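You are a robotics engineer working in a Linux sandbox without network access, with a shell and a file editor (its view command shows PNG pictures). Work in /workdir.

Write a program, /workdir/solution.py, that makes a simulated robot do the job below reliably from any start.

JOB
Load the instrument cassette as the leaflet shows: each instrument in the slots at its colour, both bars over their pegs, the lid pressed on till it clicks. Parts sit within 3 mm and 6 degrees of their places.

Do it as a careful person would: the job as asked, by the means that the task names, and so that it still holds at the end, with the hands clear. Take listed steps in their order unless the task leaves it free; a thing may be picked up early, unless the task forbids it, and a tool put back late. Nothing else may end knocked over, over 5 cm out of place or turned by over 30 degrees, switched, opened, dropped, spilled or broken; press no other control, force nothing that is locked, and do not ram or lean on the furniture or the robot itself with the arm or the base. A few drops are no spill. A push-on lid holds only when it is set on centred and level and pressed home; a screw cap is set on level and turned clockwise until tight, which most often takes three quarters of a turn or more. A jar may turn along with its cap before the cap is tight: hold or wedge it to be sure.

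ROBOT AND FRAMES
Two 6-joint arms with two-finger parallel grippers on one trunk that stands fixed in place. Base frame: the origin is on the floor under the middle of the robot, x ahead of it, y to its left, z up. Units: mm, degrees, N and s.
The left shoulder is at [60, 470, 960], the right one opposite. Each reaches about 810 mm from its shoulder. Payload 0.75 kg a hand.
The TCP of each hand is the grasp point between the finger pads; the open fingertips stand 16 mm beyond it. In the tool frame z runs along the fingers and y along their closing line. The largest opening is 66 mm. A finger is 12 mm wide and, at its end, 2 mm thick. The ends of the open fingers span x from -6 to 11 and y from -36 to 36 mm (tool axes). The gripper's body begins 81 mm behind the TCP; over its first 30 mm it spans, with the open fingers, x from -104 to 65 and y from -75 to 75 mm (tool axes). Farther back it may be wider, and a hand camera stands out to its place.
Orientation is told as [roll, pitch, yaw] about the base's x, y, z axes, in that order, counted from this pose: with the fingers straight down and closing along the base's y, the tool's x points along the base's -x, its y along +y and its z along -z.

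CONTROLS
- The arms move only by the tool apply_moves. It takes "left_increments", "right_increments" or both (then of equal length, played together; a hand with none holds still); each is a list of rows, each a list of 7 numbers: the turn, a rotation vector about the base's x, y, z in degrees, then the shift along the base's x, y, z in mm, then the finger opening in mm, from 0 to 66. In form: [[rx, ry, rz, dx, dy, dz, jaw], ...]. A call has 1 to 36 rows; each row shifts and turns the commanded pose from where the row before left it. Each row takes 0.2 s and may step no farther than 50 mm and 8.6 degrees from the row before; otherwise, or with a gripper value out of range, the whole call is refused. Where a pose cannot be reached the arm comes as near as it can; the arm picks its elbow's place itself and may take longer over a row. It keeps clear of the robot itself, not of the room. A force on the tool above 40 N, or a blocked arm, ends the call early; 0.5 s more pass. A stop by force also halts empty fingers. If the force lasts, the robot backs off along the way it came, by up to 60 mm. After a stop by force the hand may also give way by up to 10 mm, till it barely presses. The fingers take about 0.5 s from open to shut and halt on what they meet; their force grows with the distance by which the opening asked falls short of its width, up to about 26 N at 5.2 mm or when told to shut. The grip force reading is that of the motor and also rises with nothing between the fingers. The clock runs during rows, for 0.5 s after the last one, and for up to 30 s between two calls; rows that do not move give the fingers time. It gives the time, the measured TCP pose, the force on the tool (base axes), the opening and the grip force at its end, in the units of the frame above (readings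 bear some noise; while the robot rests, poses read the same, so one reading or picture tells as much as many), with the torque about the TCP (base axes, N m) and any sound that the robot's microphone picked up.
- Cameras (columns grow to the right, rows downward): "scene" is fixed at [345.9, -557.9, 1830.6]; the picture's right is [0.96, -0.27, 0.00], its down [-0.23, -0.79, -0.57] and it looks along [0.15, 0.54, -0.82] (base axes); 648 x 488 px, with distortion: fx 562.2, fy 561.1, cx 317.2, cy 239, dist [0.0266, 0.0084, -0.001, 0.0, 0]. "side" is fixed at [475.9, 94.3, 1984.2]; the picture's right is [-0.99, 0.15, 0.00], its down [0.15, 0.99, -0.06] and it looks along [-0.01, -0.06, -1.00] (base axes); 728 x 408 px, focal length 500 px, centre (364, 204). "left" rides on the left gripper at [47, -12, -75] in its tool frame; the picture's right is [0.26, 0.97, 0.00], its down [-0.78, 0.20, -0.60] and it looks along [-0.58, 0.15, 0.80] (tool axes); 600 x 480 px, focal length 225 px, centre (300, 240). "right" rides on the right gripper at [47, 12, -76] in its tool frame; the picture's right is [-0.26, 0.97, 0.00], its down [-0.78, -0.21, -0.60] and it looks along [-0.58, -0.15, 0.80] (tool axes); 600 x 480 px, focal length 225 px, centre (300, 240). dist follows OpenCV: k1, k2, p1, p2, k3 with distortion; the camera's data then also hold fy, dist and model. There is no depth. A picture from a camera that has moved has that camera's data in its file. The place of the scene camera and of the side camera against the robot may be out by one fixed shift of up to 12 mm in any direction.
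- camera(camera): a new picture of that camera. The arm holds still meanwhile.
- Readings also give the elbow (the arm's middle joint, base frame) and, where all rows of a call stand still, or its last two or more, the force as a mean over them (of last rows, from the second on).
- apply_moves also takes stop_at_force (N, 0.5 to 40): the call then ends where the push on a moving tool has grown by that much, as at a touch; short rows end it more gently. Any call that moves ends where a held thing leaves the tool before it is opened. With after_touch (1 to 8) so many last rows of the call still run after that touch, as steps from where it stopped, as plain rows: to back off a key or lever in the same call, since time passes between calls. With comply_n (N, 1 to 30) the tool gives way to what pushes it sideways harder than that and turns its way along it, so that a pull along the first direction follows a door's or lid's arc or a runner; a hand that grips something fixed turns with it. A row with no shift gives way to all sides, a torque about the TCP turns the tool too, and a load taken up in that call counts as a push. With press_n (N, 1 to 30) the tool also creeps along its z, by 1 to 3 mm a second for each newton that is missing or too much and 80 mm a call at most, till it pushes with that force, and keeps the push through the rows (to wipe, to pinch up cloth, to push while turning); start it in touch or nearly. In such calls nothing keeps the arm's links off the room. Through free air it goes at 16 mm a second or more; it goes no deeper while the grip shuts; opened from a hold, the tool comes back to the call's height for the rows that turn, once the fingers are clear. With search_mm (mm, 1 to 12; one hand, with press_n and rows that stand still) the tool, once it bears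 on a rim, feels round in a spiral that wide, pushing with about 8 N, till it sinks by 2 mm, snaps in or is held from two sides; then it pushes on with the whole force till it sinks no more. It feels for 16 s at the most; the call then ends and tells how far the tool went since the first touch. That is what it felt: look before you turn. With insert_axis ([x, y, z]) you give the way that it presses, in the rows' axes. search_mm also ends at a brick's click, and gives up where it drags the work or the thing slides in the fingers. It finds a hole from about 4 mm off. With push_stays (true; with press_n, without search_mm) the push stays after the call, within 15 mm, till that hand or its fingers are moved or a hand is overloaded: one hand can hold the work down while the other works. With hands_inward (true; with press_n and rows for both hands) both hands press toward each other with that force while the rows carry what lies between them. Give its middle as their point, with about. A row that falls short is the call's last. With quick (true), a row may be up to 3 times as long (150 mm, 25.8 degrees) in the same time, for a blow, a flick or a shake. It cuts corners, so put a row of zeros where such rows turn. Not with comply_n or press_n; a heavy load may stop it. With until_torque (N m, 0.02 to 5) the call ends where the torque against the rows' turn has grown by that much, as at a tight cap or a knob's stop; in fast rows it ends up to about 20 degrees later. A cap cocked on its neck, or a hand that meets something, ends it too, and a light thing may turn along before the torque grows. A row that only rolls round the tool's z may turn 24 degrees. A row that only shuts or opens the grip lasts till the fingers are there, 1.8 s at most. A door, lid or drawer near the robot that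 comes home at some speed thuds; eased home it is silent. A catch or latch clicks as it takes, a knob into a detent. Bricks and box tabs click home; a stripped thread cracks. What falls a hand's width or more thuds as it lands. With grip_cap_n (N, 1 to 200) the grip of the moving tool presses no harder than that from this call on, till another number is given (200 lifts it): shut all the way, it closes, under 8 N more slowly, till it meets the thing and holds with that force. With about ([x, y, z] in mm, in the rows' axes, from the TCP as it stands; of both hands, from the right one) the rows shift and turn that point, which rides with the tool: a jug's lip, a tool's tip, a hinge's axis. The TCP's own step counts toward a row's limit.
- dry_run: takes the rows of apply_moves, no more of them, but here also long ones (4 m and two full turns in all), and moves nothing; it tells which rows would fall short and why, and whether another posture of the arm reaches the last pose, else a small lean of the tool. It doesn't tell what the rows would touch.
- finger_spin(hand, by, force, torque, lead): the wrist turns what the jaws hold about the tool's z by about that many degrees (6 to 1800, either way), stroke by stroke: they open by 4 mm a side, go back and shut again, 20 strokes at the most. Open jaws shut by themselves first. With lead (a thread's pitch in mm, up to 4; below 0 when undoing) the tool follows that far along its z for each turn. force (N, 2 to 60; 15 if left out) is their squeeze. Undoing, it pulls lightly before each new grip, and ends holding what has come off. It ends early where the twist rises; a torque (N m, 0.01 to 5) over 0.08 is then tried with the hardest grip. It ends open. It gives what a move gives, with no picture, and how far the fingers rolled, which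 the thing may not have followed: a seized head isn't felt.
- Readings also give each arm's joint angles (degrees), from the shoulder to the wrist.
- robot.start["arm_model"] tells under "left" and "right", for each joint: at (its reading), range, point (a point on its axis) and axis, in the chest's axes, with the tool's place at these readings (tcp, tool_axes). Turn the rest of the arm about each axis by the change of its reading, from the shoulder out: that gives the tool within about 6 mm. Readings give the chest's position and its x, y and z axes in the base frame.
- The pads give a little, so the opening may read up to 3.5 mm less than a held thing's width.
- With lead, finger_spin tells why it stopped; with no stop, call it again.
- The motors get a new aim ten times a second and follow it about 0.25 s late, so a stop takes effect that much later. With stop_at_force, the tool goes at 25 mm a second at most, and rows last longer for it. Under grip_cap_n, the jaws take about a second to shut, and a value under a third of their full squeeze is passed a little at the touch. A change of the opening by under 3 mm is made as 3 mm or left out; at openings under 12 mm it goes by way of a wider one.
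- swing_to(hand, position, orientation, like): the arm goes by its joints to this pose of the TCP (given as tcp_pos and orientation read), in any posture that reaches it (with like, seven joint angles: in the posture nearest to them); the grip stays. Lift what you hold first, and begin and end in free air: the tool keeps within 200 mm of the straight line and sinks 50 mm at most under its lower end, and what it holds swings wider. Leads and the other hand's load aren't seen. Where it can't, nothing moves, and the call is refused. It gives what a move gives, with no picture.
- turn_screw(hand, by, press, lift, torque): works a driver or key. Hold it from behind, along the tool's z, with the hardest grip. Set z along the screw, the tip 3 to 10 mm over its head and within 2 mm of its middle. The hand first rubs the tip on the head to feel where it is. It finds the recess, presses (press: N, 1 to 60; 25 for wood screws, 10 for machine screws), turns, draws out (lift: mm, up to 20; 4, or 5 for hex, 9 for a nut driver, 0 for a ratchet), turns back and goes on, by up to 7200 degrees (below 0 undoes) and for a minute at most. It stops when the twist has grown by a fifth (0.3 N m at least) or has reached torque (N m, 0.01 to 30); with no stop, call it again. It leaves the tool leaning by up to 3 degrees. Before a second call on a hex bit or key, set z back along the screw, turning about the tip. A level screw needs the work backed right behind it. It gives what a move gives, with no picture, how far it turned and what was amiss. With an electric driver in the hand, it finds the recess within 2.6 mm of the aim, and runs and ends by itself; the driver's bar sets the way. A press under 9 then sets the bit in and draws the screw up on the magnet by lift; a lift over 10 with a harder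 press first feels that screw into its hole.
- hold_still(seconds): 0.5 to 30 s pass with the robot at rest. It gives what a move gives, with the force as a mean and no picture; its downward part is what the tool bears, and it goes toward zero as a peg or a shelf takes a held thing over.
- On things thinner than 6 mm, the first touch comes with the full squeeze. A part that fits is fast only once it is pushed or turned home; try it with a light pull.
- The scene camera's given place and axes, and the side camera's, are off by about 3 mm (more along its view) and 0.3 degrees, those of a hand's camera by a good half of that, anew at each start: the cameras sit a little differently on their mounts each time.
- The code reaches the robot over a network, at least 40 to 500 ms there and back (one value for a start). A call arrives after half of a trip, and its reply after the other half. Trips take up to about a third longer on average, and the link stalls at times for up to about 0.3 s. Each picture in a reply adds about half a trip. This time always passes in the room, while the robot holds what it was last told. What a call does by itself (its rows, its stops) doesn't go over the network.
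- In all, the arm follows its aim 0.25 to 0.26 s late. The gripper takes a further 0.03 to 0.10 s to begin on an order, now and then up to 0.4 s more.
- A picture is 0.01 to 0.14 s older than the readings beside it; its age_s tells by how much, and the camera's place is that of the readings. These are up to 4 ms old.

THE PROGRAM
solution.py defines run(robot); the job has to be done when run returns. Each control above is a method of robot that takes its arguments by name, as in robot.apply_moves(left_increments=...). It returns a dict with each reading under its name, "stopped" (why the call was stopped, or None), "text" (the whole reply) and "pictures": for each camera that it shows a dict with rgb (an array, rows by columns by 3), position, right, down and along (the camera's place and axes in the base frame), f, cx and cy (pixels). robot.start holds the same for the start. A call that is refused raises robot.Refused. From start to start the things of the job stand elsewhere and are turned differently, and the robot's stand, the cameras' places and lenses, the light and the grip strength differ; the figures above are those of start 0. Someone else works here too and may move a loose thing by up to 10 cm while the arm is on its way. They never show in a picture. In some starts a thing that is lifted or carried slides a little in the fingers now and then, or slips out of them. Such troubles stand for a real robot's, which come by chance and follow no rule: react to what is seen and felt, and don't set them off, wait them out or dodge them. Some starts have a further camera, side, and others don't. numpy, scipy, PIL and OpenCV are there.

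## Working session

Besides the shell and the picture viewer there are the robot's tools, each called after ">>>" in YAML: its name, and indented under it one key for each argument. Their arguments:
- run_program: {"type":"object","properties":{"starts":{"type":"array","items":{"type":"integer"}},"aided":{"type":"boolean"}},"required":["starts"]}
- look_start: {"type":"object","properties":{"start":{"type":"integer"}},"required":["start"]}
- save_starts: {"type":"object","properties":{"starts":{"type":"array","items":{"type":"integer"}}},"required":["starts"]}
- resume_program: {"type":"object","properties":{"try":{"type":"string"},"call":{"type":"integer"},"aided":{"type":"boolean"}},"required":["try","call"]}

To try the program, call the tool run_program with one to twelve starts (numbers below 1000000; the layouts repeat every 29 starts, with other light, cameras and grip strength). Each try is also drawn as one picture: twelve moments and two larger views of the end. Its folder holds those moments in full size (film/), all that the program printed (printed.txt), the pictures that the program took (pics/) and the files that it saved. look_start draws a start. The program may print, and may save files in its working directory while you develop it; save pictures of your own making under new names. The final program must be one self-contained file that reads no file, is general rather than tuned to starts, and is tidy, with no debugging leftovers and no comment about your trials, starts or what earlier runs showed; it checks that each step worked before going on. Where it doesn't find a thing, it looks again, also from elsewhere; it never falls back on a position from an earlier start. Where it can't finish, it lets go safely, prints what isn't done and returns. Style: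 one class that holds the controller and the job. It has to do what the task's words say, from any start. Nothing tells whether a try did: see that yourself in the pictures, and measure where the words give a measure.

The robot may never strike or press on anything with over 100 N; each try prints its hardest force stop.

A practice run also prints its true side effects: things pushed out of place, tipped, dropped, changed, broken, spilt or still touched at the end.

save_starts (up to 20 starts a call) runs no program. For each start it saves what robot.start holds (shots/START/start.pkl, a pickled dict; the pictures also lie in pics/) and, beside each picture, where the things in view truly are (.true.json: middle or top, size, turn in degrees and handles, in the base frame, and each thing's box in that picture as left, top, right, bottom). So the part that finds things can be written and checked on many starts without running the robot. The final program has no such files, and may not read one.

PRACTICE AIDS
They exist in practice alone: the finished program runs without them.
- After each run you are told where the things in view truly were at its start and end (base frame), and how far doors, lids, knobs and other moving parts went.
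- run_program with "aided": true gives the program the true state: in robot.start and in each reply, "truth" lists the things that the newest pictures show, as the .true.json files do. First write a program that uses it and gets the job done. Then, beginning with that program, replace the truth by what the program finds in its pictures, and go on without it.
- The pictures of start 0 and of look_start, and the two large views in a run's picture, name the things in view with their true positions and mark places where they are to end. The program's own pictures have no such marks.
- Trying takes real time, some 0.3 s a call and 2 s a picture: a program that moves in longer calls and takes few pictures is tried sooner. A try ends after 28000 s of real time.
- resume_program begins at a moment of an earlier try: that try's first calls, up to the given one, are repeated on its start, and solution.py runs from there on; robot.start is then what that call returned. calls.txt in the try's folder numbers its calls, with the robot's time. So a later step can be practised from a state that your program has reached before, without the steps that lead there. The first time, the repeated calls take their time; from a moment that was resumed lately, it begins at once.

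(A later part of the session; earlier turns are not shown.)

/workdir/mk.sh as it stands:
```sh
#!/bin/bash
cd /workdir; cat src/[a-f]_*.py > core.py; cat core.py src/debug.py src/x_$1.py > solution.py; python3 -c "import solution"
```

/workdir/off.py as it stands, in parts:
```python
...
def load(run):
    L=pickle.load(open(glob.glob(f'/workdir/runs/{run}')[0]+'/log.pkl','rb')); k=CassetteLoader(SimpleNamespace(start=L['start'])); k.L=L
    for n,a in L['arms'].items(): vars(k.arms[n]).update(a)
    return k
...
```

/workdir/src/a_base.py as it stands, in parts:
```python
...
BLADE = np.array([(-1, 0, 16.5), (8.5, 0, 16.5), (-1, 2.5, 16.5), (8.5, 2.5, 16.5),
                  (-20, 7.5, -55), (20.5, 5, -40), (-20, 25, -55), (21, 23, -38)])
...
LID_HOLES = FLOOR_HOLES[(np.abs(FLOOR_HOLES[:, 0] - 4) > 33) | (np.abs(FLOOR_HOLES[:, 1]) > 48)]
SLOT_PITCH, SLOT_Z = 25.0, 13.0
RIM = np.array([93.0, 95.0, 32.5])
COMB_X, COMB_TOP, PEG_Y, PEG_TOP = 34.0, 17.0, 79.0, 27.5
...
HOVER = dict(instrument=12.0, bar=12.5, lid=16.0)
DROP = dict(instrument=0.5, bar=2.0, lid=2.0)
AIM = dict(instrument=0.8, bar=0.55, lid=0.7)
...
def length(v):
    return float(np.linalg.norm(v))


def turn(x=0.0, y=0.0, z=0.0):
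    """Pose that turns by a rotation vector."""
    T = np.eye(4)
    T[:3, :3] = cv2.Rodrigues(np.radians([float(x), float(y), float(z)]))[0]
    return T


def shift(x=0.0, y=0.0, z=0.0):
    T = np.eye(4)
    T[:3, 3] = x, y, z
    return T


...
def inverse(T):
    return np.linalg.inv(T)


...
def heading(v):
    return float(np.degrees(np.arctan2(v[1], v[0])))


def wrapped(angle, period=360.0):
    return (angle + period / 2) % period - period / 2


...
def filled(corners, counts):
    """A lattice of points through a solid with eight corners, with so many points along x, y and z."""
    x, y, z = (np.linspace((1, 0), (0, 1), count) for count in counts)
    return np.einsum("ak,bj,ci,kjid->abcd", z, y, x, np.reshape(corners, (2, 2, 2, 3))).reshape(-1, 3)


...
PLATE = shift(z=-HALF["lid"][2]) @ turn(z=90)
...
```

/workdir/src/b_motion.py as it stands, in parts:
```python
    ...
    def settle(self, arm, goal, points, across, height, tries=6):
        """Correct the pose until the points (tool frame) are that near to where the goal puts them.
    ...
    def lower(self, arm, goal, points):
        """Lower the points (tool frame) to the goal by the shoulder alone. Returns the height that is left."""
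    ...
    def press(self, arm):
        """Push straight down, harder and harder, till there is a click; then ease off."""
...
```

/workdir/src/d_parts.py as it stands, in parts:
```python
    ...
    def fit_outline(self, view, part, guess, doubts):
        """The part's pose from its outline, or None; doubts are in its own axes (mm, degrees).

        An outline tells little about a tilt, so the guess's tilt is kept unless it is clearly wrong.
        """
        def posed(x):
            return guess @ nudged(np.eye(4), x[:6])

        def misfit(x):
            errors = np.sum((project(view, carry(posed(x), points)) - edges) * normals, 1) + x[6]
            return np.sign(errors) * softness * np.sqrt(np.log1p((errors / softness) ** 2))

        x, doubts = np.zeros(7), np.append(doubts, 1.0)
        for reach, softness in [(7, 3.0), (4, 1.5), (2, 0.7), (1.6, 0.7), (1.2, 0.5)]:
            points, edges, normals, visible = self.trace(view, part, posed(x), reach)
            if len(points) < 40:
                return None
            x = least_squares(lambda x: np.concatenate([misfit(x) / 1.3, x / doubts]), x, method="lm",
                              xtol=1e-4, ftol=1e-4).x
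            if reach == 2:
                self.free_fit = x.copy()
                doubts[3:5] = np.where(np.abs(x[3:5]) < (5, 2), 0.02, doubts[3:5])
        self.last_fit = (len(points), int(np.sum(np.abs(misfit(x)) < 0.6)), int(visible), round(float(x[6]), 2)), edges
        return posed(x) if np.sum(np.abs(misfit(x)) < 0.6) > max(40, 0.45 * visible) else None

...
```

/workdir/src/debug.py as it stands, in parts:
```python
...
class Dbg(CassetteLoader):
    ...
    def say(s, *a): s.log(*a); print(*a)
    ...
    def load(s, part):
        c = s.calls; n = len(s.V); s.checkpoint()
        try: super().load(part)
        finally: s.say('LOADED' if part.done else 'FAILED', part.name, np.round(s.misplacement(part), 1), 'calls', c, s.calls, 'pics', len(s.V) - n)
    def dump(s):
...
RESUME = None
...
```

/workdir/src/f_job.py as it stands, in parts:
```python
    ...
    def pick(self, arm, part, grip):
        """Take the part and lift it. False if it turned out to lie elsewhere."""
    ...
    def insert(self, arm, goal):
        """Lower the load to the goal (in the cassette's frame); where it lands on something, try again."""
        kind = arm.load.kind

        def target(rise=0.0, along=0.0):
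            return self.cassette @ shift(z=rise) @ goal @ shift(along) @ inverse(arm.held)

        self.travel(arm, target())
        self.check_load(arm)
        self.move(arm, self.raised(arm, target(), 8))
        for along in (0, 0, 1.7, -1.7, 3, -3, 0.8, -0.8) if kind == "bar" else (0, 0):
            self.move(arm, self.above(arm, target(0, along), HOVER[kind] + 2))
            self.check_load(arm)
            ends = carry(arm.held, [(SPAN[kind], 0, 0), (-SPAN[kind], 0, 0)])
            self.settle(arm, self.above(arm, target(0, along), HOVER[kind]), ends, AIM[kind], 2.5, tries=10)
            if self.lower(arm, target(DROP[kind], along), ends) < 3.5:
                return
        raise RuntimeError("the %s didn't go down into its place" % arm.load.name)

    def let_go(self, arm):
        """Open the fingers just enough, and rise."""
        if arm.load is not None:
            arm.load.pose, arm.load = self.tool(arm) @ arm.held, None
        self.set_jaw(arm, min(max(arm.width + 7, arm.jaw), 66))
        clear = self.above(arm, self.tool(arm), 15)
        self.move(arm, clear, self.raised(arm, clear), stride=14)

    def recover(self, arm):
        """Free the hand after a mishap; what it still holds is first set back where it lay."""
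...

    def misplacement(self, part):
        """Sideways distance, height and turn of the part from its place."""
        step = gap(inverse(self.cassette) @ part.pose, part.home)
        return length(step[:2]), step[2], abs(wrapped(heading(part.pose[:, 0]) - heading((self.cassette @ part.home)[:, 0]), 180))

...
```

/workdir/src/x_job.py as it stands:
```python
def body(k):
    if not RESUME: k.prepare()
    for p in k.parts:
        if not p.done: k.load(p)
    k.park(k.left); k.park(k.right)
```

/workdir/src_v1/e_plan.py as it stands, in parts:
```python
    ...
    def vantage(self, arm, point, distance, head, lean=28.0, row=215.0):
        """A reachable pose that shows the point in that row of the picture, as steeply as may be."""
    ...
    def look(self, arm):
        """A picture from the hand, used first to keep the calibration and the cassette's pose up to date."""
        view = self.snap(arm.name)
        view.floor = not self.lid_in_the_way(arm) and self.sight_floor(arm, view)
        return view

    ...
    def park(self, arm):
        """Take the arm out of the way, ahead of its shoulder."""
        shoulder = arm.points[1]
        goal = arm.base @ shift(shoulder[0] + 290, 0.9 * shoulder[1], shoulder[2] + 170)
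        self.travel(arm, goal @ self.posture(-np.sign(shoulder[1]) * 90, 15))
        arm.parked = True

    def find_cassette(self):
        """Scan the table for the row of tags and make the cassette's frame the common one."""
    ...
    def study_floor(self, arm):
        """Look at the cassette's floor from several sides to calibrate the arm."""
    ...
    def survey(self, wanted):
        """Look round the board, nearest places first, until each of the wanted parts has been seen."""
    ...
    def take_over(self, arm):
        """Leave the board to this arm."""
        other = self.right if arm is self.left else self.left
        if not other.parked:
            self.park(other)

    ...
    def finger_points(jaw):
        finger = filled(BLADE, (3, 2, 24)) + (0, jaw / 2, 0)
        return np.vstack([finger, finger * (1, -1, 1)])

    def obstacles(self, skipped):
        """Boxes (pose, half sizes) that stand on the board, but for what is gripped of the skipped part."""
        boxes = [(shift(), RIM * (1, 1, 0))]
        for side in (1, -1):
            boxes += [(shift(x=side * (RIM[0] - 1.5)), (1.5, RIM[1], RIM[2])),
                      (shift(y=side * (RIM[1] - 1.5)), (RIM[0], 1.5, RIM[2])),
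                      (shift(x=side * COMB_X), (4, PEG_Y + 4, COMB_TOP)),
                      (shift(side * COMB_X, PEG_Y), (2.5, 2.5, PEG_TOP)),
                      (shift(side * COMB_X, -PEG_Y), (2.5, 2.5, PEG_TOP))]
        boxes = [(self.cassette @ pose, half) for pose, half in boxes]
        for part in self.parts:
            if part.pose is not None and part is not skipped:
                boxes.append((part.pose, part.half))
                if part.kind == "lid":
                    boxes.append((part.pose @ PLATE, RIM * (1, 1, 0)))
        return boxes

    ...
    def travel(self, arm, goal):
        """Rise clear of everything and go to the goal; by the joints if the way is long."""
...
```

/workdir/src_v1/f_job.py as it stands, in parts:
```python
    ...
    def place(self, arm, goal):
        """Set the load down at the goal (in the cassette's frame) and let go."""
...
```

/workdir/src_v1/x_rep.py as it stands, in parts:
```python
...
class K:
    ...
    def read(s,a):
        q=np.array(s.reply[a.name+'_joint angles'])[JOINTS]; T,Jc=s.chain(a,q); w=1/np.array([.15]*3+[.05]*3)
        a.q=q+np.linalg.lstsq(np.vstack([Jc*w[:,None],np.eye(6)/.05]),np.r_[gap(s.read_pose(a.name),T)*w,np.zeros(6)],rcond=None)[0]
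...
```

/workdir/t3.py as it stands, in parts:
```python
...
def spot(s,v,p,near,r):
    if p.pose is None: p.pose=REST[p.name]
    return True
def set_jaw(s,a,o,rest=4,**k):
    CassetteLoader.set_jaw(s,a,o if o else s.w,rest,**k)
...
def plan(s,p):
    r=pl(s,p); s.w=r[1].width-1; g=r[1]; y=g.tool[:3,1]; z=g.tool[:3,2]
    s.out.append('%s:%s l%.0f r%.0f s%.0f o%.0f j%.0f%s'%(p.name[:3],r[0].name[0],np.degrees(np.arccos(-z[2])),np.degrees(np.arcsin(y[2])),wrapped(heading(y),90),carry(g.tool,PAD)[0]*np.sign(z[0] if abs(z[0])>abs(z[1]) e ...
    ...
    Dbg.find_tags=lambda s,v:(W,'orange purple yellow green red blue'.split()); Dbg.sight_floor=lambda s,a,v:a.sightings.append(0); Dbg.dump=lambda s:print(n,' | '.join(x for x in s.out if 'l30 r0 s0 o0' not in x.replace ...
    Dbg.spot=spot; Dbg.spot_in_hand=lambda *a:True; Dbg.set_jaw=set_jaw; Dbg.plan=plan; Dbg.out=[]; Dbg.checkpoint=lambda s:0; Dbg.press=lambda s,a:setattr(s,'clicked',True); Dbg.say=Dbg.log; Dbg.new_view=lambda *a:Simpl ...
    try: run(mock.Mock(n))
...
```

```bash
cd /workdir && cat > k3.py <<'EOF'
from off import *
R=pickle.load(open('runs/019_start5/low.pkl','rb'))
for p,r in zip(R,R[1:]):
    if r[0] in('wait',) and np.abs(r[1]-p[1]).max()<0.03: continue
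    if r[0] in('relax','lower','wait'): print('%6s'%r[0],'dq',r[1]-p[1],'daim',r[2]-p[2],'side',p[3].astype(int),'dpad',(r[4]-p[4]).round(1))
    if r[0]=='settle': print('settled')
print(R[-1][1])
EOF
python3 k3.py
```

```text
 lower dq [-0.    0.66  0.57 -0.26 -0.57  0.28] daim [0.   2.46 0.   0.   0.   0.  ] side [-1 -1  1 -1 -1  1] dpad [ 0.7 -0.1 -8.9]
settled
 lower dq [-0.    1.18  0.13 -0.   -0.2  -0.08] daim [0.01 1.24 0.01 0.   0.01 0.  ] side [ 1  1  1  1  1 -1] dpad [  0.3  -0.7 -11.2]
 relax dq [0. 0. 0. 0. 0. 0.] daim [-0.2   0.   -0.42  0.18  0.14 -0.28] side [ 1 -1  1 -1 -1  1] dpad [0. 0. 0.]
 lower dq [ 0.01  1.07  0.01 -0.17 -0.    0.11] daim [0.   2.46 0.   0.   0.   0.  ] side [ 0 -1  0  0  0  0] dpad [ 0.6 -0.4 -9.1]
settled
 relax dq [ 0.01 -0.03 -0.11  0.02  0.14 -0.03] daim [-0.2   0.   -0.42  0.18  0.14 -0.28] side [ 1 -1  1 -1 -1  1] dpad [-0.1  0.1  0.8]
 lower dq [-0.01  0.65  0.03  0.03 -0.66 -0.08] daim [ 0.01  2.43 -0.11  0.02  0.14 -0.03] side [ 0 -1  0  0  0  0] dpad [ 0.9 -2.5 -6.3]
 lower dq [-0.01  1.08  0.3  -0.18 -0.19  0.4 ] daim [0.   2.46 0.   0.   0.   0.  ] side [-1 -1  1 -1 -1  1] dpad [  0.6   0.1 -11.7]
settled
 lower dq [ 0.03  1.05  0.17 -0.33 -0.29  0.18] daim [-0.01  2.45  0.01 -0.    0.   -0.  ] side [ 1 -1  1  1 -1  1] dpad [  0.9  -0.8 -10. ]
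 relax dq [-0.   -0.02  0.01  0.    0.26 -0.  ] daim [-0.2   0.   -0.42  0.18  0.14 -0.28] side [ 1 -1  1 -1 -1  1] dpad [-0.3  0.9 -0. ]
 lower dq [-0.    1.02  0.01  0.07  0.18  0.06] daim [-0.    2.44  0.01  0.    0.26 -0.  ] side [ 0 -1  0  0  0  0] dpad [-0.1  0.  -9.9]
settled
 relax dq [-0.01  0.   -0.03  0.05  0.08  0.03] daim [ 0.2   0.   -0.42  0.18  0.14 -0.28] side [-1  1  1 -1 -1  1] dpad [-0.1  0.2 -0. ]
 lower dq [ 0.01  1.02  0.01 -0.05 -0.1   0.21] daim [-0.01  1.22 -0.03  0.05  0.08  0.03] side [0 1 0 0 0 0] dpad [ 0.4 -0.7 -9.3]
 lower dq [ 0.05  1.28  0.4  -0.23  0.09  0.48] daim [0.   2.46 0.   0.   0.   0.  ] side [ 1 -1  1 -1 -1  1] dpad [ -0.2   1.3 -13.1]
settled
 lower dq [ 0.11  1.03  0.28 -0.08 -0.03 -0.13] daim [0.   1.28 0.   0.   0.   0.  ] side [ 1  1  1 -1  1 -1] dpad [ -0.8  -0.  -10.6]
 relax dq [-0.01 -0.    0.02 -0.03  0.2   0.  ] daim [-0.19  0.01 -0.43  0.18  0.14 -0.28] side [ 1 -1  1 -1 -1  1] dpad [-0.1  0.8 -0.2]
 lower dq [ 0.02  1.09 -0.02  0.02  0.18 -0.01] daim [-0.01  2.46  0.02 -0.03  0.2   0.  ] side [ 0 -1  0  0  0  0] dpad [ -0.1  -0.  -10.4]
settled
 relax dq [-0.01  0.01  0.01  0.01 -0.23 -0.04] daim [ 0.2   0.   -0.42  0.18  0.14 -0.28] side [-1  1  1 -1 -1  1] dpad [ 0.2 -0.8 -0.1]
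 lower dq [ 0.01  1.11  0.01  0.16 -0.18 -0.21] daim [-0.01  1.3   0.01  0.01 -0.23 -0.04] side [0 1 0 0 0 0] dpad [-0.2 -1.4 -9.9]
  wait dq [ 0.01  0.    0.   -0.04 -0.01  0.01] daim [0. 0. 0. 0. 0. 0.] side [ 1 -1  1 -1 -1  1] dpad [ 0. -0.  0.]
 lower dq [ 0.08  1.11  0.54 -0.09 -0.24  0.19] daim [ 0.01  2.47  0.   -0.04 -0.01  0.01] side [ 1 -1  1 -1 -1  1] dpad [ -0.8   0.4 -12.3]
settled
 lower dq [-0.12  0.9   0.06  0.25 -0.16  0.38] daim [0.   2.47 0.   0.   0.   0.  ] side [-1 -1  1  1 -1  1] dpad [ 0.6 -0.4 -9.7]
 relax dq [-0.01 -0.01 -0.   -0.01  0.41 -0.  ] daim [ 0.2   0.   -0.42  0.18  0.14 -0.28] side [-1 -1  1 -1 -1  1] dpad [-0.3  1.5 -0.2]
 lower dq [ 0.    0.94 -0.01  0.1   0.12  0.02] daim [-0.01  2.46 -0.   -0.01  0.41 -0.  ] side [ 0 -1  0  0  0  0] dpad [-0.2 -0.2 -8.5]
settled
 relax dq [-0.01 -0.01 -0.    0.03  0.09  0.27] daim [ 0.2   0.   -0.42  0.18  0.14 -0.28] side [-1 -1  1 -1 -1  1] dpad [-0.1  0.3 -0. ]
 lower dq [ 0.    1.02 -0.01 -0.05 -0.27  0.4 ] daim [-0.01  2.46 -0.    0.03  0.09  0.27] side [ 0 -1  0  0  0  0] dpad [ 0.6 -1.4 -9.3]
 lower dq [ 0.02  1.04  0.48 -0.12 -0.43  0.35] daim [0.   2.46 0.   0.   0.   0.  ] side [-1 -1  1 -1 -1  1] dpad [ -0.   -0.3 -11.5]
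settled
 lower dq [ 0.06  0.8   0.29  0.11  0.2  -0.14] daim [0.   2.46 0.   0.   0.   0.  ] side [ 1 -1  1  1  1 -1] dpad [-1.2  0.9 -9.8]
 relax dq [ 0.01  0.03 -0.02  0.14  0.18  0.03] daim [ 0.2  -0.   -0.42  0.18  0.14 -0.28] side [-1 -1  1 -1 -1  1] dpad [-0.6  0.3 -0.5]
 lower dq [-0.    1.05  0.01  0.2  -0.   -0.01] daim [ 0.01  2.5  -0.02  0.14  0.18  0.03] side [ 0 -1  0  0  0  0] dpad [-0.3 -0.7 -9.4]
settled
 relax dq [ 0.01 -0.05 -0.    0.11  0.43  0.02] daim [-0.2   0.   -0.42  0.18  0.14  0.28] side [ 1 -1  1 -1 -1 -1] dpad [-0.8  1.3 -0.1]
 lower dq [ 0.    1.17 -0.03  0.03  0.37  0.18] daim [ 0.01  2.42 -0.    0.11  0.43  0.02] side [ 0 -1  0  0  0  0] dpad [ -0.1   0.6 -10.4]
 lower dq [ 0.07  1.09  0.36 -0.17  0.05  0.32] daim [0.   2.46 0.   0.   0.   0.  ] side [ 1 -1  1 -1 -1  1] dpad [ -0.5   0.7 -12.3]
settled
 lower dq [0.02 1.1  0.34 0.03 0.05 0.12] daim [-0.    2.44  0.02  0.   -0.01 -0.  ] side [ 1 -1  1 -1 -1  1] dpad [ -0.6   0.8 -11.9]
 relax dq [-0.    0.05 -0.06  0.04  0.14 -0.01] daim [-0.2   0.   -0.42  0.18  0.14 -0.28] side [ 1 -1  1 -1 -1  1] dpad [-0.1  0.2 -0.2]
 lower dq [-0.    1.23  0.02  0.08 -0.    0.06] daim [-0.    2.51 -0.06  0.04  0.14 -0.01] side [ 0 -1  0  0  0  0] dpad [  0.   -0.6 -10.8]
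settled
 relax dq [-0.01  0.14  0.01  0.11  0.16  0.01] daim [-0.2   0.   -0.42 -0.18  0.14 -0.28] side [ 1  1  1  1 -1  1] dpad [-0.4  0.5 -1.5]
 lower dq [ 0.02  1.16 -0.03  0.07 -0.22 -0.05] daim [-0.01  1.48  0.01  0.11  0.16  0.01] side [0 1 0 0 0 0] dpad [ 0.1 -1.6 -9.5]
[  54.77   16.47   86.63  -29.44   67.57 -101.11]
```

```bash
cd /workdir && cat > ed.py <<'EOF'
A, B, C, D, E, F, G = ['/workdir/src/' + n for n in ('a_base.py', 'b_motion.py', 'c_vision.py', 'd_parts.py', 'e_plan.py', 'f_job.py', 'debug.py')]
def sub(path, old, new):
    s = open(path).read()
    assert s.count(old) == 1, (path, s.count(old), old)
    open(path, 'w').write(s.replace(old, new))
def between(path, start, end, new):
    s = open(path).read(); a = s.index(start); b = s.index(end, a + 1) if end else len(s)
    open(path, 'w').write(s[:a] + new + s[b:])
EOF
python3 - <<'EOF'
from ed import *
sub(E, "finger = filled(BLADE, (3, 2, 24))", "finger = filled(BLADE, (3, 4, 24))")
sub(E, """                      (shift(side * COMB_X, PEG_Y), (2.5, 2.5, PEG_TOP)),
                      (shift(side * COMB_X, -PEG_Y), (2.5, 2.5, PEG_TOP))]""", """                      (shift(side * COMB_X, PEG_Y), (2.5, 2.5, PEG_TOP + 2)),
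                      (shift(side * COMB_X, -PEG_Y), (2.5, 2.5, PEG_TOP + 2))]""")
sub(D, """        An outline tells little about a tilt, so the guess's tilt is kept unless it is clearly wrong.
""", """        An outline tells little about a tilt, so the guess's tilt is kept unless it is clearly wrong;
        and only the length tells the height, so that is kept while an end is out of sight.
""")
sub(D, """            x = least_squares(lambda x: np.concatenate([misfit(x) / 1.3, x / doubts]), x, method="lm",
""", """            doubts[2] = height if np.ptp(points[:, 0]) > 1.95 * part.half[0] else 0.05
            x = least_squares(lambda x: np.concatenate([misfit(x) / 1.3, x / doubts]), x, method="lm",
""")
sub(D, "x, doubts = np.zeros(7), np.append(doubts, 1.0)", "x, doubts, height = np.zeros(7), np.append(doubts, 1.0), doubts[2]")
sub(F, """            if self.lower(arm, target(DROP[kind], along), ends) < 3.5:
                return
""", """            if self.lower(arm, target(DROP[kind], along), ends) < 3.5:
                if kind == "instrument":
                    self.settle(arm, target(DROP[kind]), ends, 1.1, 5.0, tries=3)
                return
""")
sub(A, "DROP = dict(instrument=0.5,", "DROP = dict(instrument=1.0,")
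between(F, "    def misplacement", None, '''    def close_lid(self, arm):
        self.clicked = False
        self.press(arm)
        if not self.clicked:
            raise RuntimeError("no click was heard")

    # ---------------------------------------------------------------- the job

    def misplacement(self, part):
        """Sideways distance, height and turn of the part from its place."""
        pose = inverse(self.cassette) @ part.pose
        step = pose[:3, 3] - part.home[:3, 3]
        return length(step[:2]), step[2], abs(wrapped(heading(pose[:, 0]) - heading(part.home[:, 0]), 180))

    def inspect(self, arm, parts):
        """Look at the parts from above and note which of them are in their places."""
        goal = self.vantage(arm, np.mean([part.pose[:3, 3] for part in parts], 0), 170, arm.head)
        if goal is not None:
            self.set_jaw(arm, 66, rest=1)
            self.travel(arm, goal)
        view = self.look(arm)
        for part in parts:
            if not self.spot(view, part, part.pose, 30):
                part.done = False
                self.survey([part])
            aside, height, turned = self.misplacement(part)
            part.done = aside < 2.2 and -4 < height < 2.5 and turned < 3 and (part.kind != "lid" or self.clicked)

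    def load(self, part):
        """Bring the part to its place, and again if a look shows that it didn't get there."""
        for _ in range(8):
            arm = None
            try:
                arm, grip, goal = self.plan(part)
                if not self.pick(arm, part, grip):
                    continue
                self.insert(arm, goal)
                if part.kind == "lid" and length((goal - part.home)[:3, 3]) < 1:
                    self.close_lid(arm)
                self.let_go(arm)
                self.inspect(arm, [part])
                if part.done:
                    return
            except RuntimeError as trouble:
                print("%s: %s" % (part.name, trouble))
                if arm is not None:
                    self.recover(arm)
                self.survey([part])
        raise RuntimeError("the %s couldn't be put in its place" % part.name)

    def prepare(self):
        """Find the cassette, calibrate both arms on it and find all parts."""
        self.park(self.right)
        self.find_cassette()
        for part in self.parts[:6]:
            part.home = shift(0, self.slots[part.colour], SLOT_Z)
        for part, side in zip(self.parts[6:8], (1, -1)):
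            part.home = shift(side * COMB_X, 0, BAR_Z) @ turn(z=-90)
        self.parts[-1].home = shift(z=LID_Z) @ inverse(PLATE)
        for arm in (self.right, self.left):
            self.take_over(arm)
            self.study_floor(arm)
        self.survey(self.parts)
        for part in self.parts[:-1]:
            self.stands.append((part.pose, (part.half[0] - 12, 16, 3 if part.kind == "instrument" else -2)))

    def load_layer(self, parts):
        """Load the parts, and see that they all lie right before anything goes on top of them."""
        for _ in range(3):
            for part in parts:
                if not part.done:
                    self.load(part)
            self.take_over(self.left)
            self.inspect(self.left, parts)
            if all(part.done for part in parts):
                return
        raise RuntimeError("some parts don't stay in their places")
''')
sub(A, "SLOT_PITCH, SLOT_Z = 25.0, 13.0", "SLOT_PITCH, SLOT_Z, BAR_Z, LID_Z = 25.0, 12.5, 23.5, 36.0")
sub(A, "bar=2.0, lid=2.0)", "bar=2.0, lid=1.0)")
open('src/x_job.py', 'w').write('''def body(k):
    if not RESUME: k.prepare()
    try:
        k.load_layer(k.parts[:6]); k.load_layer(k.parts[6:8]); k.load(k.parts[8])
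    except RuntimeError as e: k.say('GAVE UP', e)
    k.park(k.left); k.park(k.right)
''')
sub(G, """finally: s.say('LOADED' if part.done else 'FAILED', part.name, np.round(s.misplacement(part), 1), 'calls', c, s.calls, 'pics', len(s.V) - n)""",
"""finally: s.say(('ok' if part.done else 'FAILED'), part.name[:3], '%.1f %.1f' % s.misplacement(part)[:2], 'c%d' % c, 'p%d' % (len(s.V) - n))""")
EOF
./mk.sh job; sed -i "s/Dbg.spot=spot;/Dbg.spot=spot; Dbg.misplacement=CassetteLoader.misplacement;/" t3.py; (python3 t3.py 0 1 3 4 6 7 8 9 10 11 12 13 14 15 > v/m1.txt & python3 t3.py 16 17 18 19 20 21 22 23 24 25 26 27 28 > v/m2.txt; wait); cat v/m1.txt v/m2.txt | sed 's/ r-0//g; s/ s-0//g; s/ r0//g; s/ s0//g'
```

```text
0 ora:l l36 r6 o0 j24 | pur:l l36 o0 j23 | fir:l l41 o20 j26 | sec:l l41 r-6 s8 o-50 j28 | lid:l l31 r-6 o0 j28
1 fir:l l30 o20 j26 | sec:l l36 r-6 o20 j27 | lid:r l41 o-0 j27 STAGE[ -11.  -117.8]
3 fir:l l41 r-6 s8 o20 j28 | sec:l l43 r-13 s8 o-66 j29 | lid:r l45 o-0 j27
4 fir:l l30 o20 j26 | sec:l l41 o20 j26 | lid:r l45 o-0 j27 STAGE[ -10.2 -121.9]
6 fir:l l30 o20 j26 | sec:l l36 o20 j26 | lid:r l36 o-0 j27 STAGE[ -10.8 -119. ]
7 ora:l l32 r13 o0 j21 | pur:l l36 o0 j23 | fir:l l41 o20 j26 | sec:l l41 r-6 o-66 j27 | lid:r l41 o-0 j27
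8 ora:l l31 r6 o0 j24 | fir:l l41 o20 j26 | sec:l l41 s8 o20 j27 | lid:r l36 o0 j62 STAGE[-34.  -66.9]
9 fir:l l31 r-6 o20 j27 | sec:r l41 r6 o-25 j27
10 ora:l l31 r6 o0 j24 | fir:l l41 r-6 o20 j27 | sec:l l43 r-13 s8 o-50 j22 | lid:r l36 o-0 j27
11 fir:l l30 o20 j26 | sec:l l38 r-13 s8 o0 j29 | lid:r l41 o-0 j27 STAGE[ -39.8 -118.7]
12 fir:l l30 o20 j26 | sec:l l41 r-6 s8 o-25 j28
13 fir:l l48 r-20 s8 o0 j30 | sec:r l45 r6 o-66 j27 | lid:r l36 o-0 j27
14 fir:l l30 o20 j26 | sec:l l36 r-6 o20 j27 | lid:r l45 o0 j27 STAGE[-10.6  30. ] | lid:l l31 r-6 o-0 j28
15 fir:l l30 o20 j26 | sec:l l30 o20 j26 | lid:r l45 o-0 j27
16 ora:l l41 r6 o12 j20 | pur:l l36 o0 j23 | fir:l l45 r-6 s8 o20 j28 | sec:r l41 r6 s-8 o-25 j28
17 fir:l l43 r-13 s8 o20 j29 | sec:l l43 r-13 s16 o-66 j26 | lid:r l45 o-0 j27
18 fir:l l30 o20 j26 | sec:l l36 r-6 o20 j27 | lid:r l41 o0 j27 STAGE[-10.6  60. ]
19 fir:l l30 o20 j26 | sec:l l41 r-6 s8 o0 j28
20 ora:l l36 r6 o0 j24 | fir:l l41 r-6 o20 j27 | sec:r l41 r6 s-8 o-25 j28
21 fir:l l30 o20 j26 | sec:l l41 r-6 s8 o0 j28 | lid:r l36 o-0 j27
22 fir:l l31 r-6 o20 j27 | sec:l l41 r-6 s8 o-25 j28
23 ora:l l31 r6 o0 j24 | fir:l l46 r-13 s8 o20 j29 | sec:l l46 r-13 s16 o-78 j26 STAGE[ 42.4 -45. ] | sec:l l30 o20 j26 | lid:r l45 o-0 j27 STAGE[ -41.6 -145.9] | lid:l l41 r-6 s16 o0 j61
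24 ora:l l36 r6 o0 j24 | pur:l l36 o0 j23 | fir:l l46 r-13 s8 o0 j29 | sec:r l48 r20 o-66 j29 | lid:r l41 o-0 j27
25 fir:l l41 o20 j26 | sec:l l43 r-13 s8 o-25 j22 | lid:r l36 o-0 j27
26 fir:l l43 r-13 s8 o20 j29 | sec:r l45 r6 o-50 j27 | lid:r l36 o-0 j27
27 fir:l l41 o20 j26 | fir:l l41 o20 j26 | sec:l l41 r-6 o20 j27 | lid:r l36 o-0 j27
28 fir:l l41 o20 j26 | sec:l l43 r-13 o20 j28 | lid:r l45 o0 j62 STAGE[-22.4 -65.3]
```

```bash
cd /workdir && sed -i "s/^solution.print=.*/solution.print=lambda *a,**k:(Dbg.out.append('['+a[0]+']') if ':' in a[0] else None)/" t3.py && python3 t3.py 27 && grep -n -A14 "PLAN first" v/log.txt | cut -c1-170 | head -20
```

```text
27 fir:l l41 r-0 s-0 o20 j26 | fir:l l41 r-0 s-0 o20 j26 | sec:l l41 r-6 s-0 o20 j27 | lid:r l36 r-0 s0 o-0 j27
```

```bash
cd /workdir && grep -n -E "PLAN first|ok|FAIL|Loaded" v/log.txt | cut -c1-170 | head -20; grep -n "def say\|Dbg.say" t3.py solution.py | cut -c1-80; cat mock.py
```

```text
t3.py:20:    Dbg.spot=spot; Dbg.misplacement=CassetteLoader.misplacement; Dbg.sp
solution.py:1152:    def say(s, *a): s.log(*a); print(*a)
import pickle,numpy as np,copy
from kin import *
class Mock:
    class Refused(Exception): pass
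    def __init__(s,n):
        s.start=pickle.load(open(f'/workdir/shots/{n}/start.pkl','rb')); s.r={k:v for k,v in s.start.items() if k not in('pictures','arm_model')}; s.r['stopped']=None
        s.a={h:Arm(s.start,h) for h in('left','right')}; s.q={h:np.array(s.start[h+'_joint angles'])[J] for h in s.a}; s.c=copy.deepcopy(s.q)
        s.lo=np.array([-.3,.45,.1,-.45,-.15,-.25]); s.hi=np.array([.3,2.2,1.1,0,.15,.25]); s.P={h:list(s.a[h].fk(s.c[h])[:2]) for h in s.a}
    def out(s):
        for h in s.a:
            p,R,_=s.a[h].fk(s.q[h]); s.r[h+'_tcp_pos']=list(p); s.r[h+'_orientation']=list(rpy(R)); s.r[h+'_joint angles']=list(np.insert(s.q[h],2,0))
        return dict(s.r)
    def go(s,h,q0):
        s.c[h],e=s.a[h].ik(*s.P[h],q0); assert e<.1,e
        s.q[h]=np.clip(s.q[h],s.c[h]+s.lo,s.c[h]+s.hi)
    def swing_to(s,hand,position,orientation,like):
        s.P[hand]=[np.array(position),ori(orientation)]; s.go(hand,np.array(like)[J]); return s.out()
    def apply_moves(s,**k):
        for h in s.a:
            rows=k.get(h+'_increments',[]); assert len(rows)<=36
            for r in rows:
                assert np.linalg.norm(r[:3])<=8.6 and np.linalg.norm(r[3:6])<=50,r
                s.P[h]=[s.P[h][0]+r[3:6],rot(r[:3])@s.P[h][1]]; s.go(h,s.c[h]); s.r[h+'_grip_width']=r[6]
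        return s.out()
    def camera(s,camera): return dict(pictures={camera:s.start['pictures'][camera]})
```

>>> run_program:
  starts: [23,24,8,13,16,17]
  aided: true

```text
start 23: the program did not end by itself; ended at 254 s after 130 calls; force stops 0; side effects: cassette burnisher is still touched; picture: runs/020_start23/film.png
truly, at the start (base frame, mm): blue mirror middle [560.0, 302.0, 925.0], turned -89.0 degrees; red explorer middle [544.0, 395.0, 925.0], turned -89.0 degrees; green scaler middle [546.0, 240.0, 925.0], turned -89.0 degrees; yellow excavator middle [545.0, 364.0, 925.0], turned -89.0 degrees; purple plugger middle [546.0, 271.0, 925.0], turned -89.0 degrees; orange burnisher middle [545.0, 333.0, 925.0], turned -89.0 degrees; retaining bar middle [690.0, 308.0, 921.0], turned -89.0 degrees; retaining bar middle [692.0, 108.0, 921.0], turned -89.0 degrees; cassette lid middle [525.0, -142.0, 920.0], turned 177.0 degrees
truly, at the end (base frame, mm): blue mirror middle [561.0, 177.0, 926.0], turned -89.0 degrees; red explorer middle [546.0, 151.0, 926.0], turned -89.0 degrees; green scaler middle [546.0, 126.0, 926.0], turned -89.0 degrees; yellow excavator middle [545.0, 364.0, 925.0], turned -89.0 degrees; purple plugger middle [546.0, 271.0, 925.0], turned -89.0 degrees; orange burnisher middle [546.0, 52.0, 936.0], turned -90.0 degrees; retaining bar middle [690.0, 308.0, 921.0], turned -89.0 degrees; retaining bar middle [692.0, 108.0, 921.0], turned -89.0 degrees; cassette lid middle [525.0, -142.0, 920.0], turned 177.0 degrees; instrument cassette middle [547.0, 114.0, 927.0], turned -89.0 degrees; instrument board middle [587.0, 102.0, 914.0], turned -89.0 degrees; leaflet middle [884.0, 81.0, 1033.0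], turned -82.0 degrees
ok gre 1.3 -1.8 c46 p5
ok red 0.5 -1.2 c70 p5
ok blu 0.3 -1.4 c92 p5

start 24: the simulator could not run this start; take another

start 8: the program ran to its end; ended at 1200 s after 540 calls; force stops 0; side effects: none; picture: runs/020_start8/film.png
truly, at the start (base frame, mm): blue mirror middle [464.0, 300.0, 925.0], turned -75.0 degrees; red explorer middle [426.0, 387.0, 925.0], turned -75.0 degrees; green scaler middle [466.0, 237.0, 925.0], turned -75.0 degrees; yellow excavator middle [434.0, 357.0, 925.0], turned -75.0 degrees; purple plugger middle [458.0, 267.0, 925.0], turned -75.0 degrees; orange burnisher middle [442.0, 327.0, 925.0], turned -75.0 degrees; retaining bar middle [589.0, 338.0, 921.0], turned -75.0 degrees; retaining bar middle [640.0, 144.0, 921.0], turned -75.0 degrees; cassette lid middle [574.0, -94.0, 922.0], turned -75.0 degrees; instrument cassette middle [498.0, 114.0, 927.0], turned -75.0 degrees; instrument board middle [540.0, 113.0, 914.0], turned -75.0 degrees
truly, at the end (base frame, mm): blue mirror middle [495.0, 179.0, 926.0], turned -75.0 degrees; red explorer middle [487.0, 151.0, 926.0], turned -75.0 degrees; green scaler middle [495.0, 126.0, 926.0], turned -75.0 degrees; yellow excavator middle [500.0, 102.0, 926.0], turned -75.0 degrees; purple plugger middle [507.0, 78.0, 926.0], turned -75.0 degrees; orange burnisher middle [513.0, 53.0, 926.0], turned -75.0 degrees; retaining bar middle [531.0, 123.0, 936.0], turned -75.0 degrees; retaining bar middle [465.0, 105.0, 936.0], turned -75.0 degrees; cassette lid middle [475.0, 87.0, 957.0], turned -52.0 degrees; rumpled scrub top middle [627.0, 634.0, 944.0], its own corners (two of the hem, then the upper outer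 ends) [[659.0, 545.0, 903.0], [606.0, 640.0, 902.0], [772.0, 589.0, 912.0], [587.0, 552.0, 901.0]], the middle of its top edge [630.0, 749.0, 905.0], 12% lying open; instrument cassette middle [498.0, 114.0, 927.0], turned -75.0 degrees; instrument board middle [540.0, 113.0, 914.0], turned -75.0 degrees
ok gre 0.5 -1.8 c46 p5
ok red 0.9 -1.9 c74 p5
ok blu 0.9 -2.1 c96 p5
ok ora 1.1 -2.1 c120 p5
ok pur 0.6 -2.1 c141 p5
ok yel 1.7 -1.7 c163 p5
ok fir 0.3 0.2 c189 p23
ok sec 0.3 2.2 c356 p5
FAILED lid 35.8 3.6 c390 p28
GAVE UP the lid couldn't be put in its place

start 13: the simulator could not run this start; take another

start 16: the program ran to its end; ended at 645 s after 305 calls; force stops 0; side effects: none; picture: runs/020_start16/film.png
truly, at the start (base frame, mm): blue mirror middle [499.0, 185.0, 925.0], turned -97.0 degrees; red explorer middle [495.0, 279.0, 925.0], turned -97.0 degrees; green scaler middle [477.0, 125.0, 925.0], turned -97.0 degrees; yellow excavator middle [491.0, 248.0, 925.0], turned -97.0 degrees; purple plugger middle [481.0, 156.0, 925.0], turned -97.0 degrees; orange burnisher middle [488.0, 218.0, 925.0], turned -97.0 degrees; retaining bar middle [629.0, 175.0, 921.0], turned -97.0 degrees; retaining bar middle [606.0, -24.0, 921.0], turned -97.0 degrees; cassette lid middle [458.0, -222.0, 922.0], turned -97.0 degrees; instrument cassette middle [463.0, -1.0, 927.0], turned -97.0 degrees; instrument board middle [501.0, -17.0, 914.0], turned -97.0 degrees
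truly, at the end (base frame, mm): blue mirror middle [483.0, 60.0, 926.0], turned -97.0 degrees; red explorer middle [467.0, 37.0, 926.0], turned -96.0 degrees; green scaler middle [463.0, 12.0, 926.0], turned -97.0 degrees; yellow excavator middle [462.0, -13.0, 926.0], turned -97.0 degrees; purple plugger middle [459.0, -38.0, 926.0], turned -97.0 degrees; orange burnisher middle [456.0, -63.0, 926.0], turned -96.0 degrees; retaining bar middle [496.0, -4.0, 936.0], turned -96.0 degrees; retaining bar middle [429.0, 3.0, 936.0], turned -96.0 degrees; cassette lid middle [463.0, -1.0, 953.0], turned -96.0 degrees; folded scrub top middle [697.0, -521.0, 929.0], turned -95.0 degrees; folded scrub top middle [703.0, -517.0, 909.0], turned -98.0 degrees
ok gre 0.6 -2.0 c42 p5
ok red 0.6 -1.7 c73 p5
ok blu 1.1 -2.4 c96 p5
ok ora 0.6 -1.2 c116 p5
ok pur 0.9 -0.8 c142 p5
ok yel 1.0 -2.5 c169 p5
ok fir 0.2 2.3 c198 p5
ok sec 0.5 0.4 c227 p5
   !! 296 None | ['heard: snap']
ok lid 0.1 0.2 c271 p5

start 17: the program ran to its end; ended at 1162 s after 537 calls; force stops 0; side effects: none; picture: runs/020_start17/film.png
truly, at the start (base frame, mm): blue mirror middle [524.0, 247.0, 925.0], turned -96.0 degrees; red explorer middle [519.0, 342.0, 925.0], turned -96.0 degrees; green scaler middle [503.0, 187.0, 925.0], turned -96.0 degrees; yellow excavator middle [516.0, 311.0, 925.0], turned -96.0 degrees; purple plugger middle [506.0, 218.0, 925.0], turned -96.0 degrees; orange burnisher middle [513.0, 280.0, 925.0], turned -96.0 degrees; retaining bar middle [654.0, 238.0, 921.0], turned -96.0 degrees; retaining bar middle [633.0, 39.0, 921.0], turned -96.0 degrees; cassette lid middle [486.0, -160.0, 922.0], turned -96.0 degrees; instrument cassette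 middle [490.0, 61.0, 927.0], turned -96.0 degrees; instrument board middle [528.0, 45.0, 914.0], turned -96.0 degrees
truly, at the end (base frame, mm): blue mirror middle [509.0, 122.0, 926.0], turned -96.0 degrees; red explorer middle [493.0, 99.0, 926.0], turned -96.0 degrees; green scaler middle [489.0, 74.0, 926.0], turned -96.0 degrees; yellow excavator middle [486.0, 49.0, 926.0], turned -97.0 degrees; purple plugger middle [484.0, 25.0, 926.0], turned -96.0 degrees; orange burnisher middle [482.0, -1.0, 926.0], turned -96.0 degrees; retaining bar middle [522.0, 58.0, 936.0], turned -96.0 degrees; retaining bar middle [455.0, 64.0, 936.0], turned -96.0 degrees; cassette lid middle [488.0, 61.0, 953.0], turned -96.0 degrees; folded scrub top middle [728.0, -457.0, 929.0], turned -95.0 degrees; folded scrub top middle [734.0, -453.0, 909.0], turned -97.0 degrees; instrument cassette middle [488.0, 61.0, 927.0], turned -96.0 degrees
ok gre 0.6 -0.9 c42 p5
ok red 0.7 -0.6 c72 p5
ok blu 0.2 -0.8 c100 p5
ok ora 0.1 -2.2 c125 p5
ok pur 0.6 -0.3 c156 p5
ok yel 0.6 -1.1 c181 p5
ok fir 1.7 0.6 c204 p15
second bar: the fingers didn't get down beside the second bar
ok sec 0.1 2.1 c296 p24
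   !! 528 None | ['heard: snap']
ok lid 1.6 0.1 c497 p5
```

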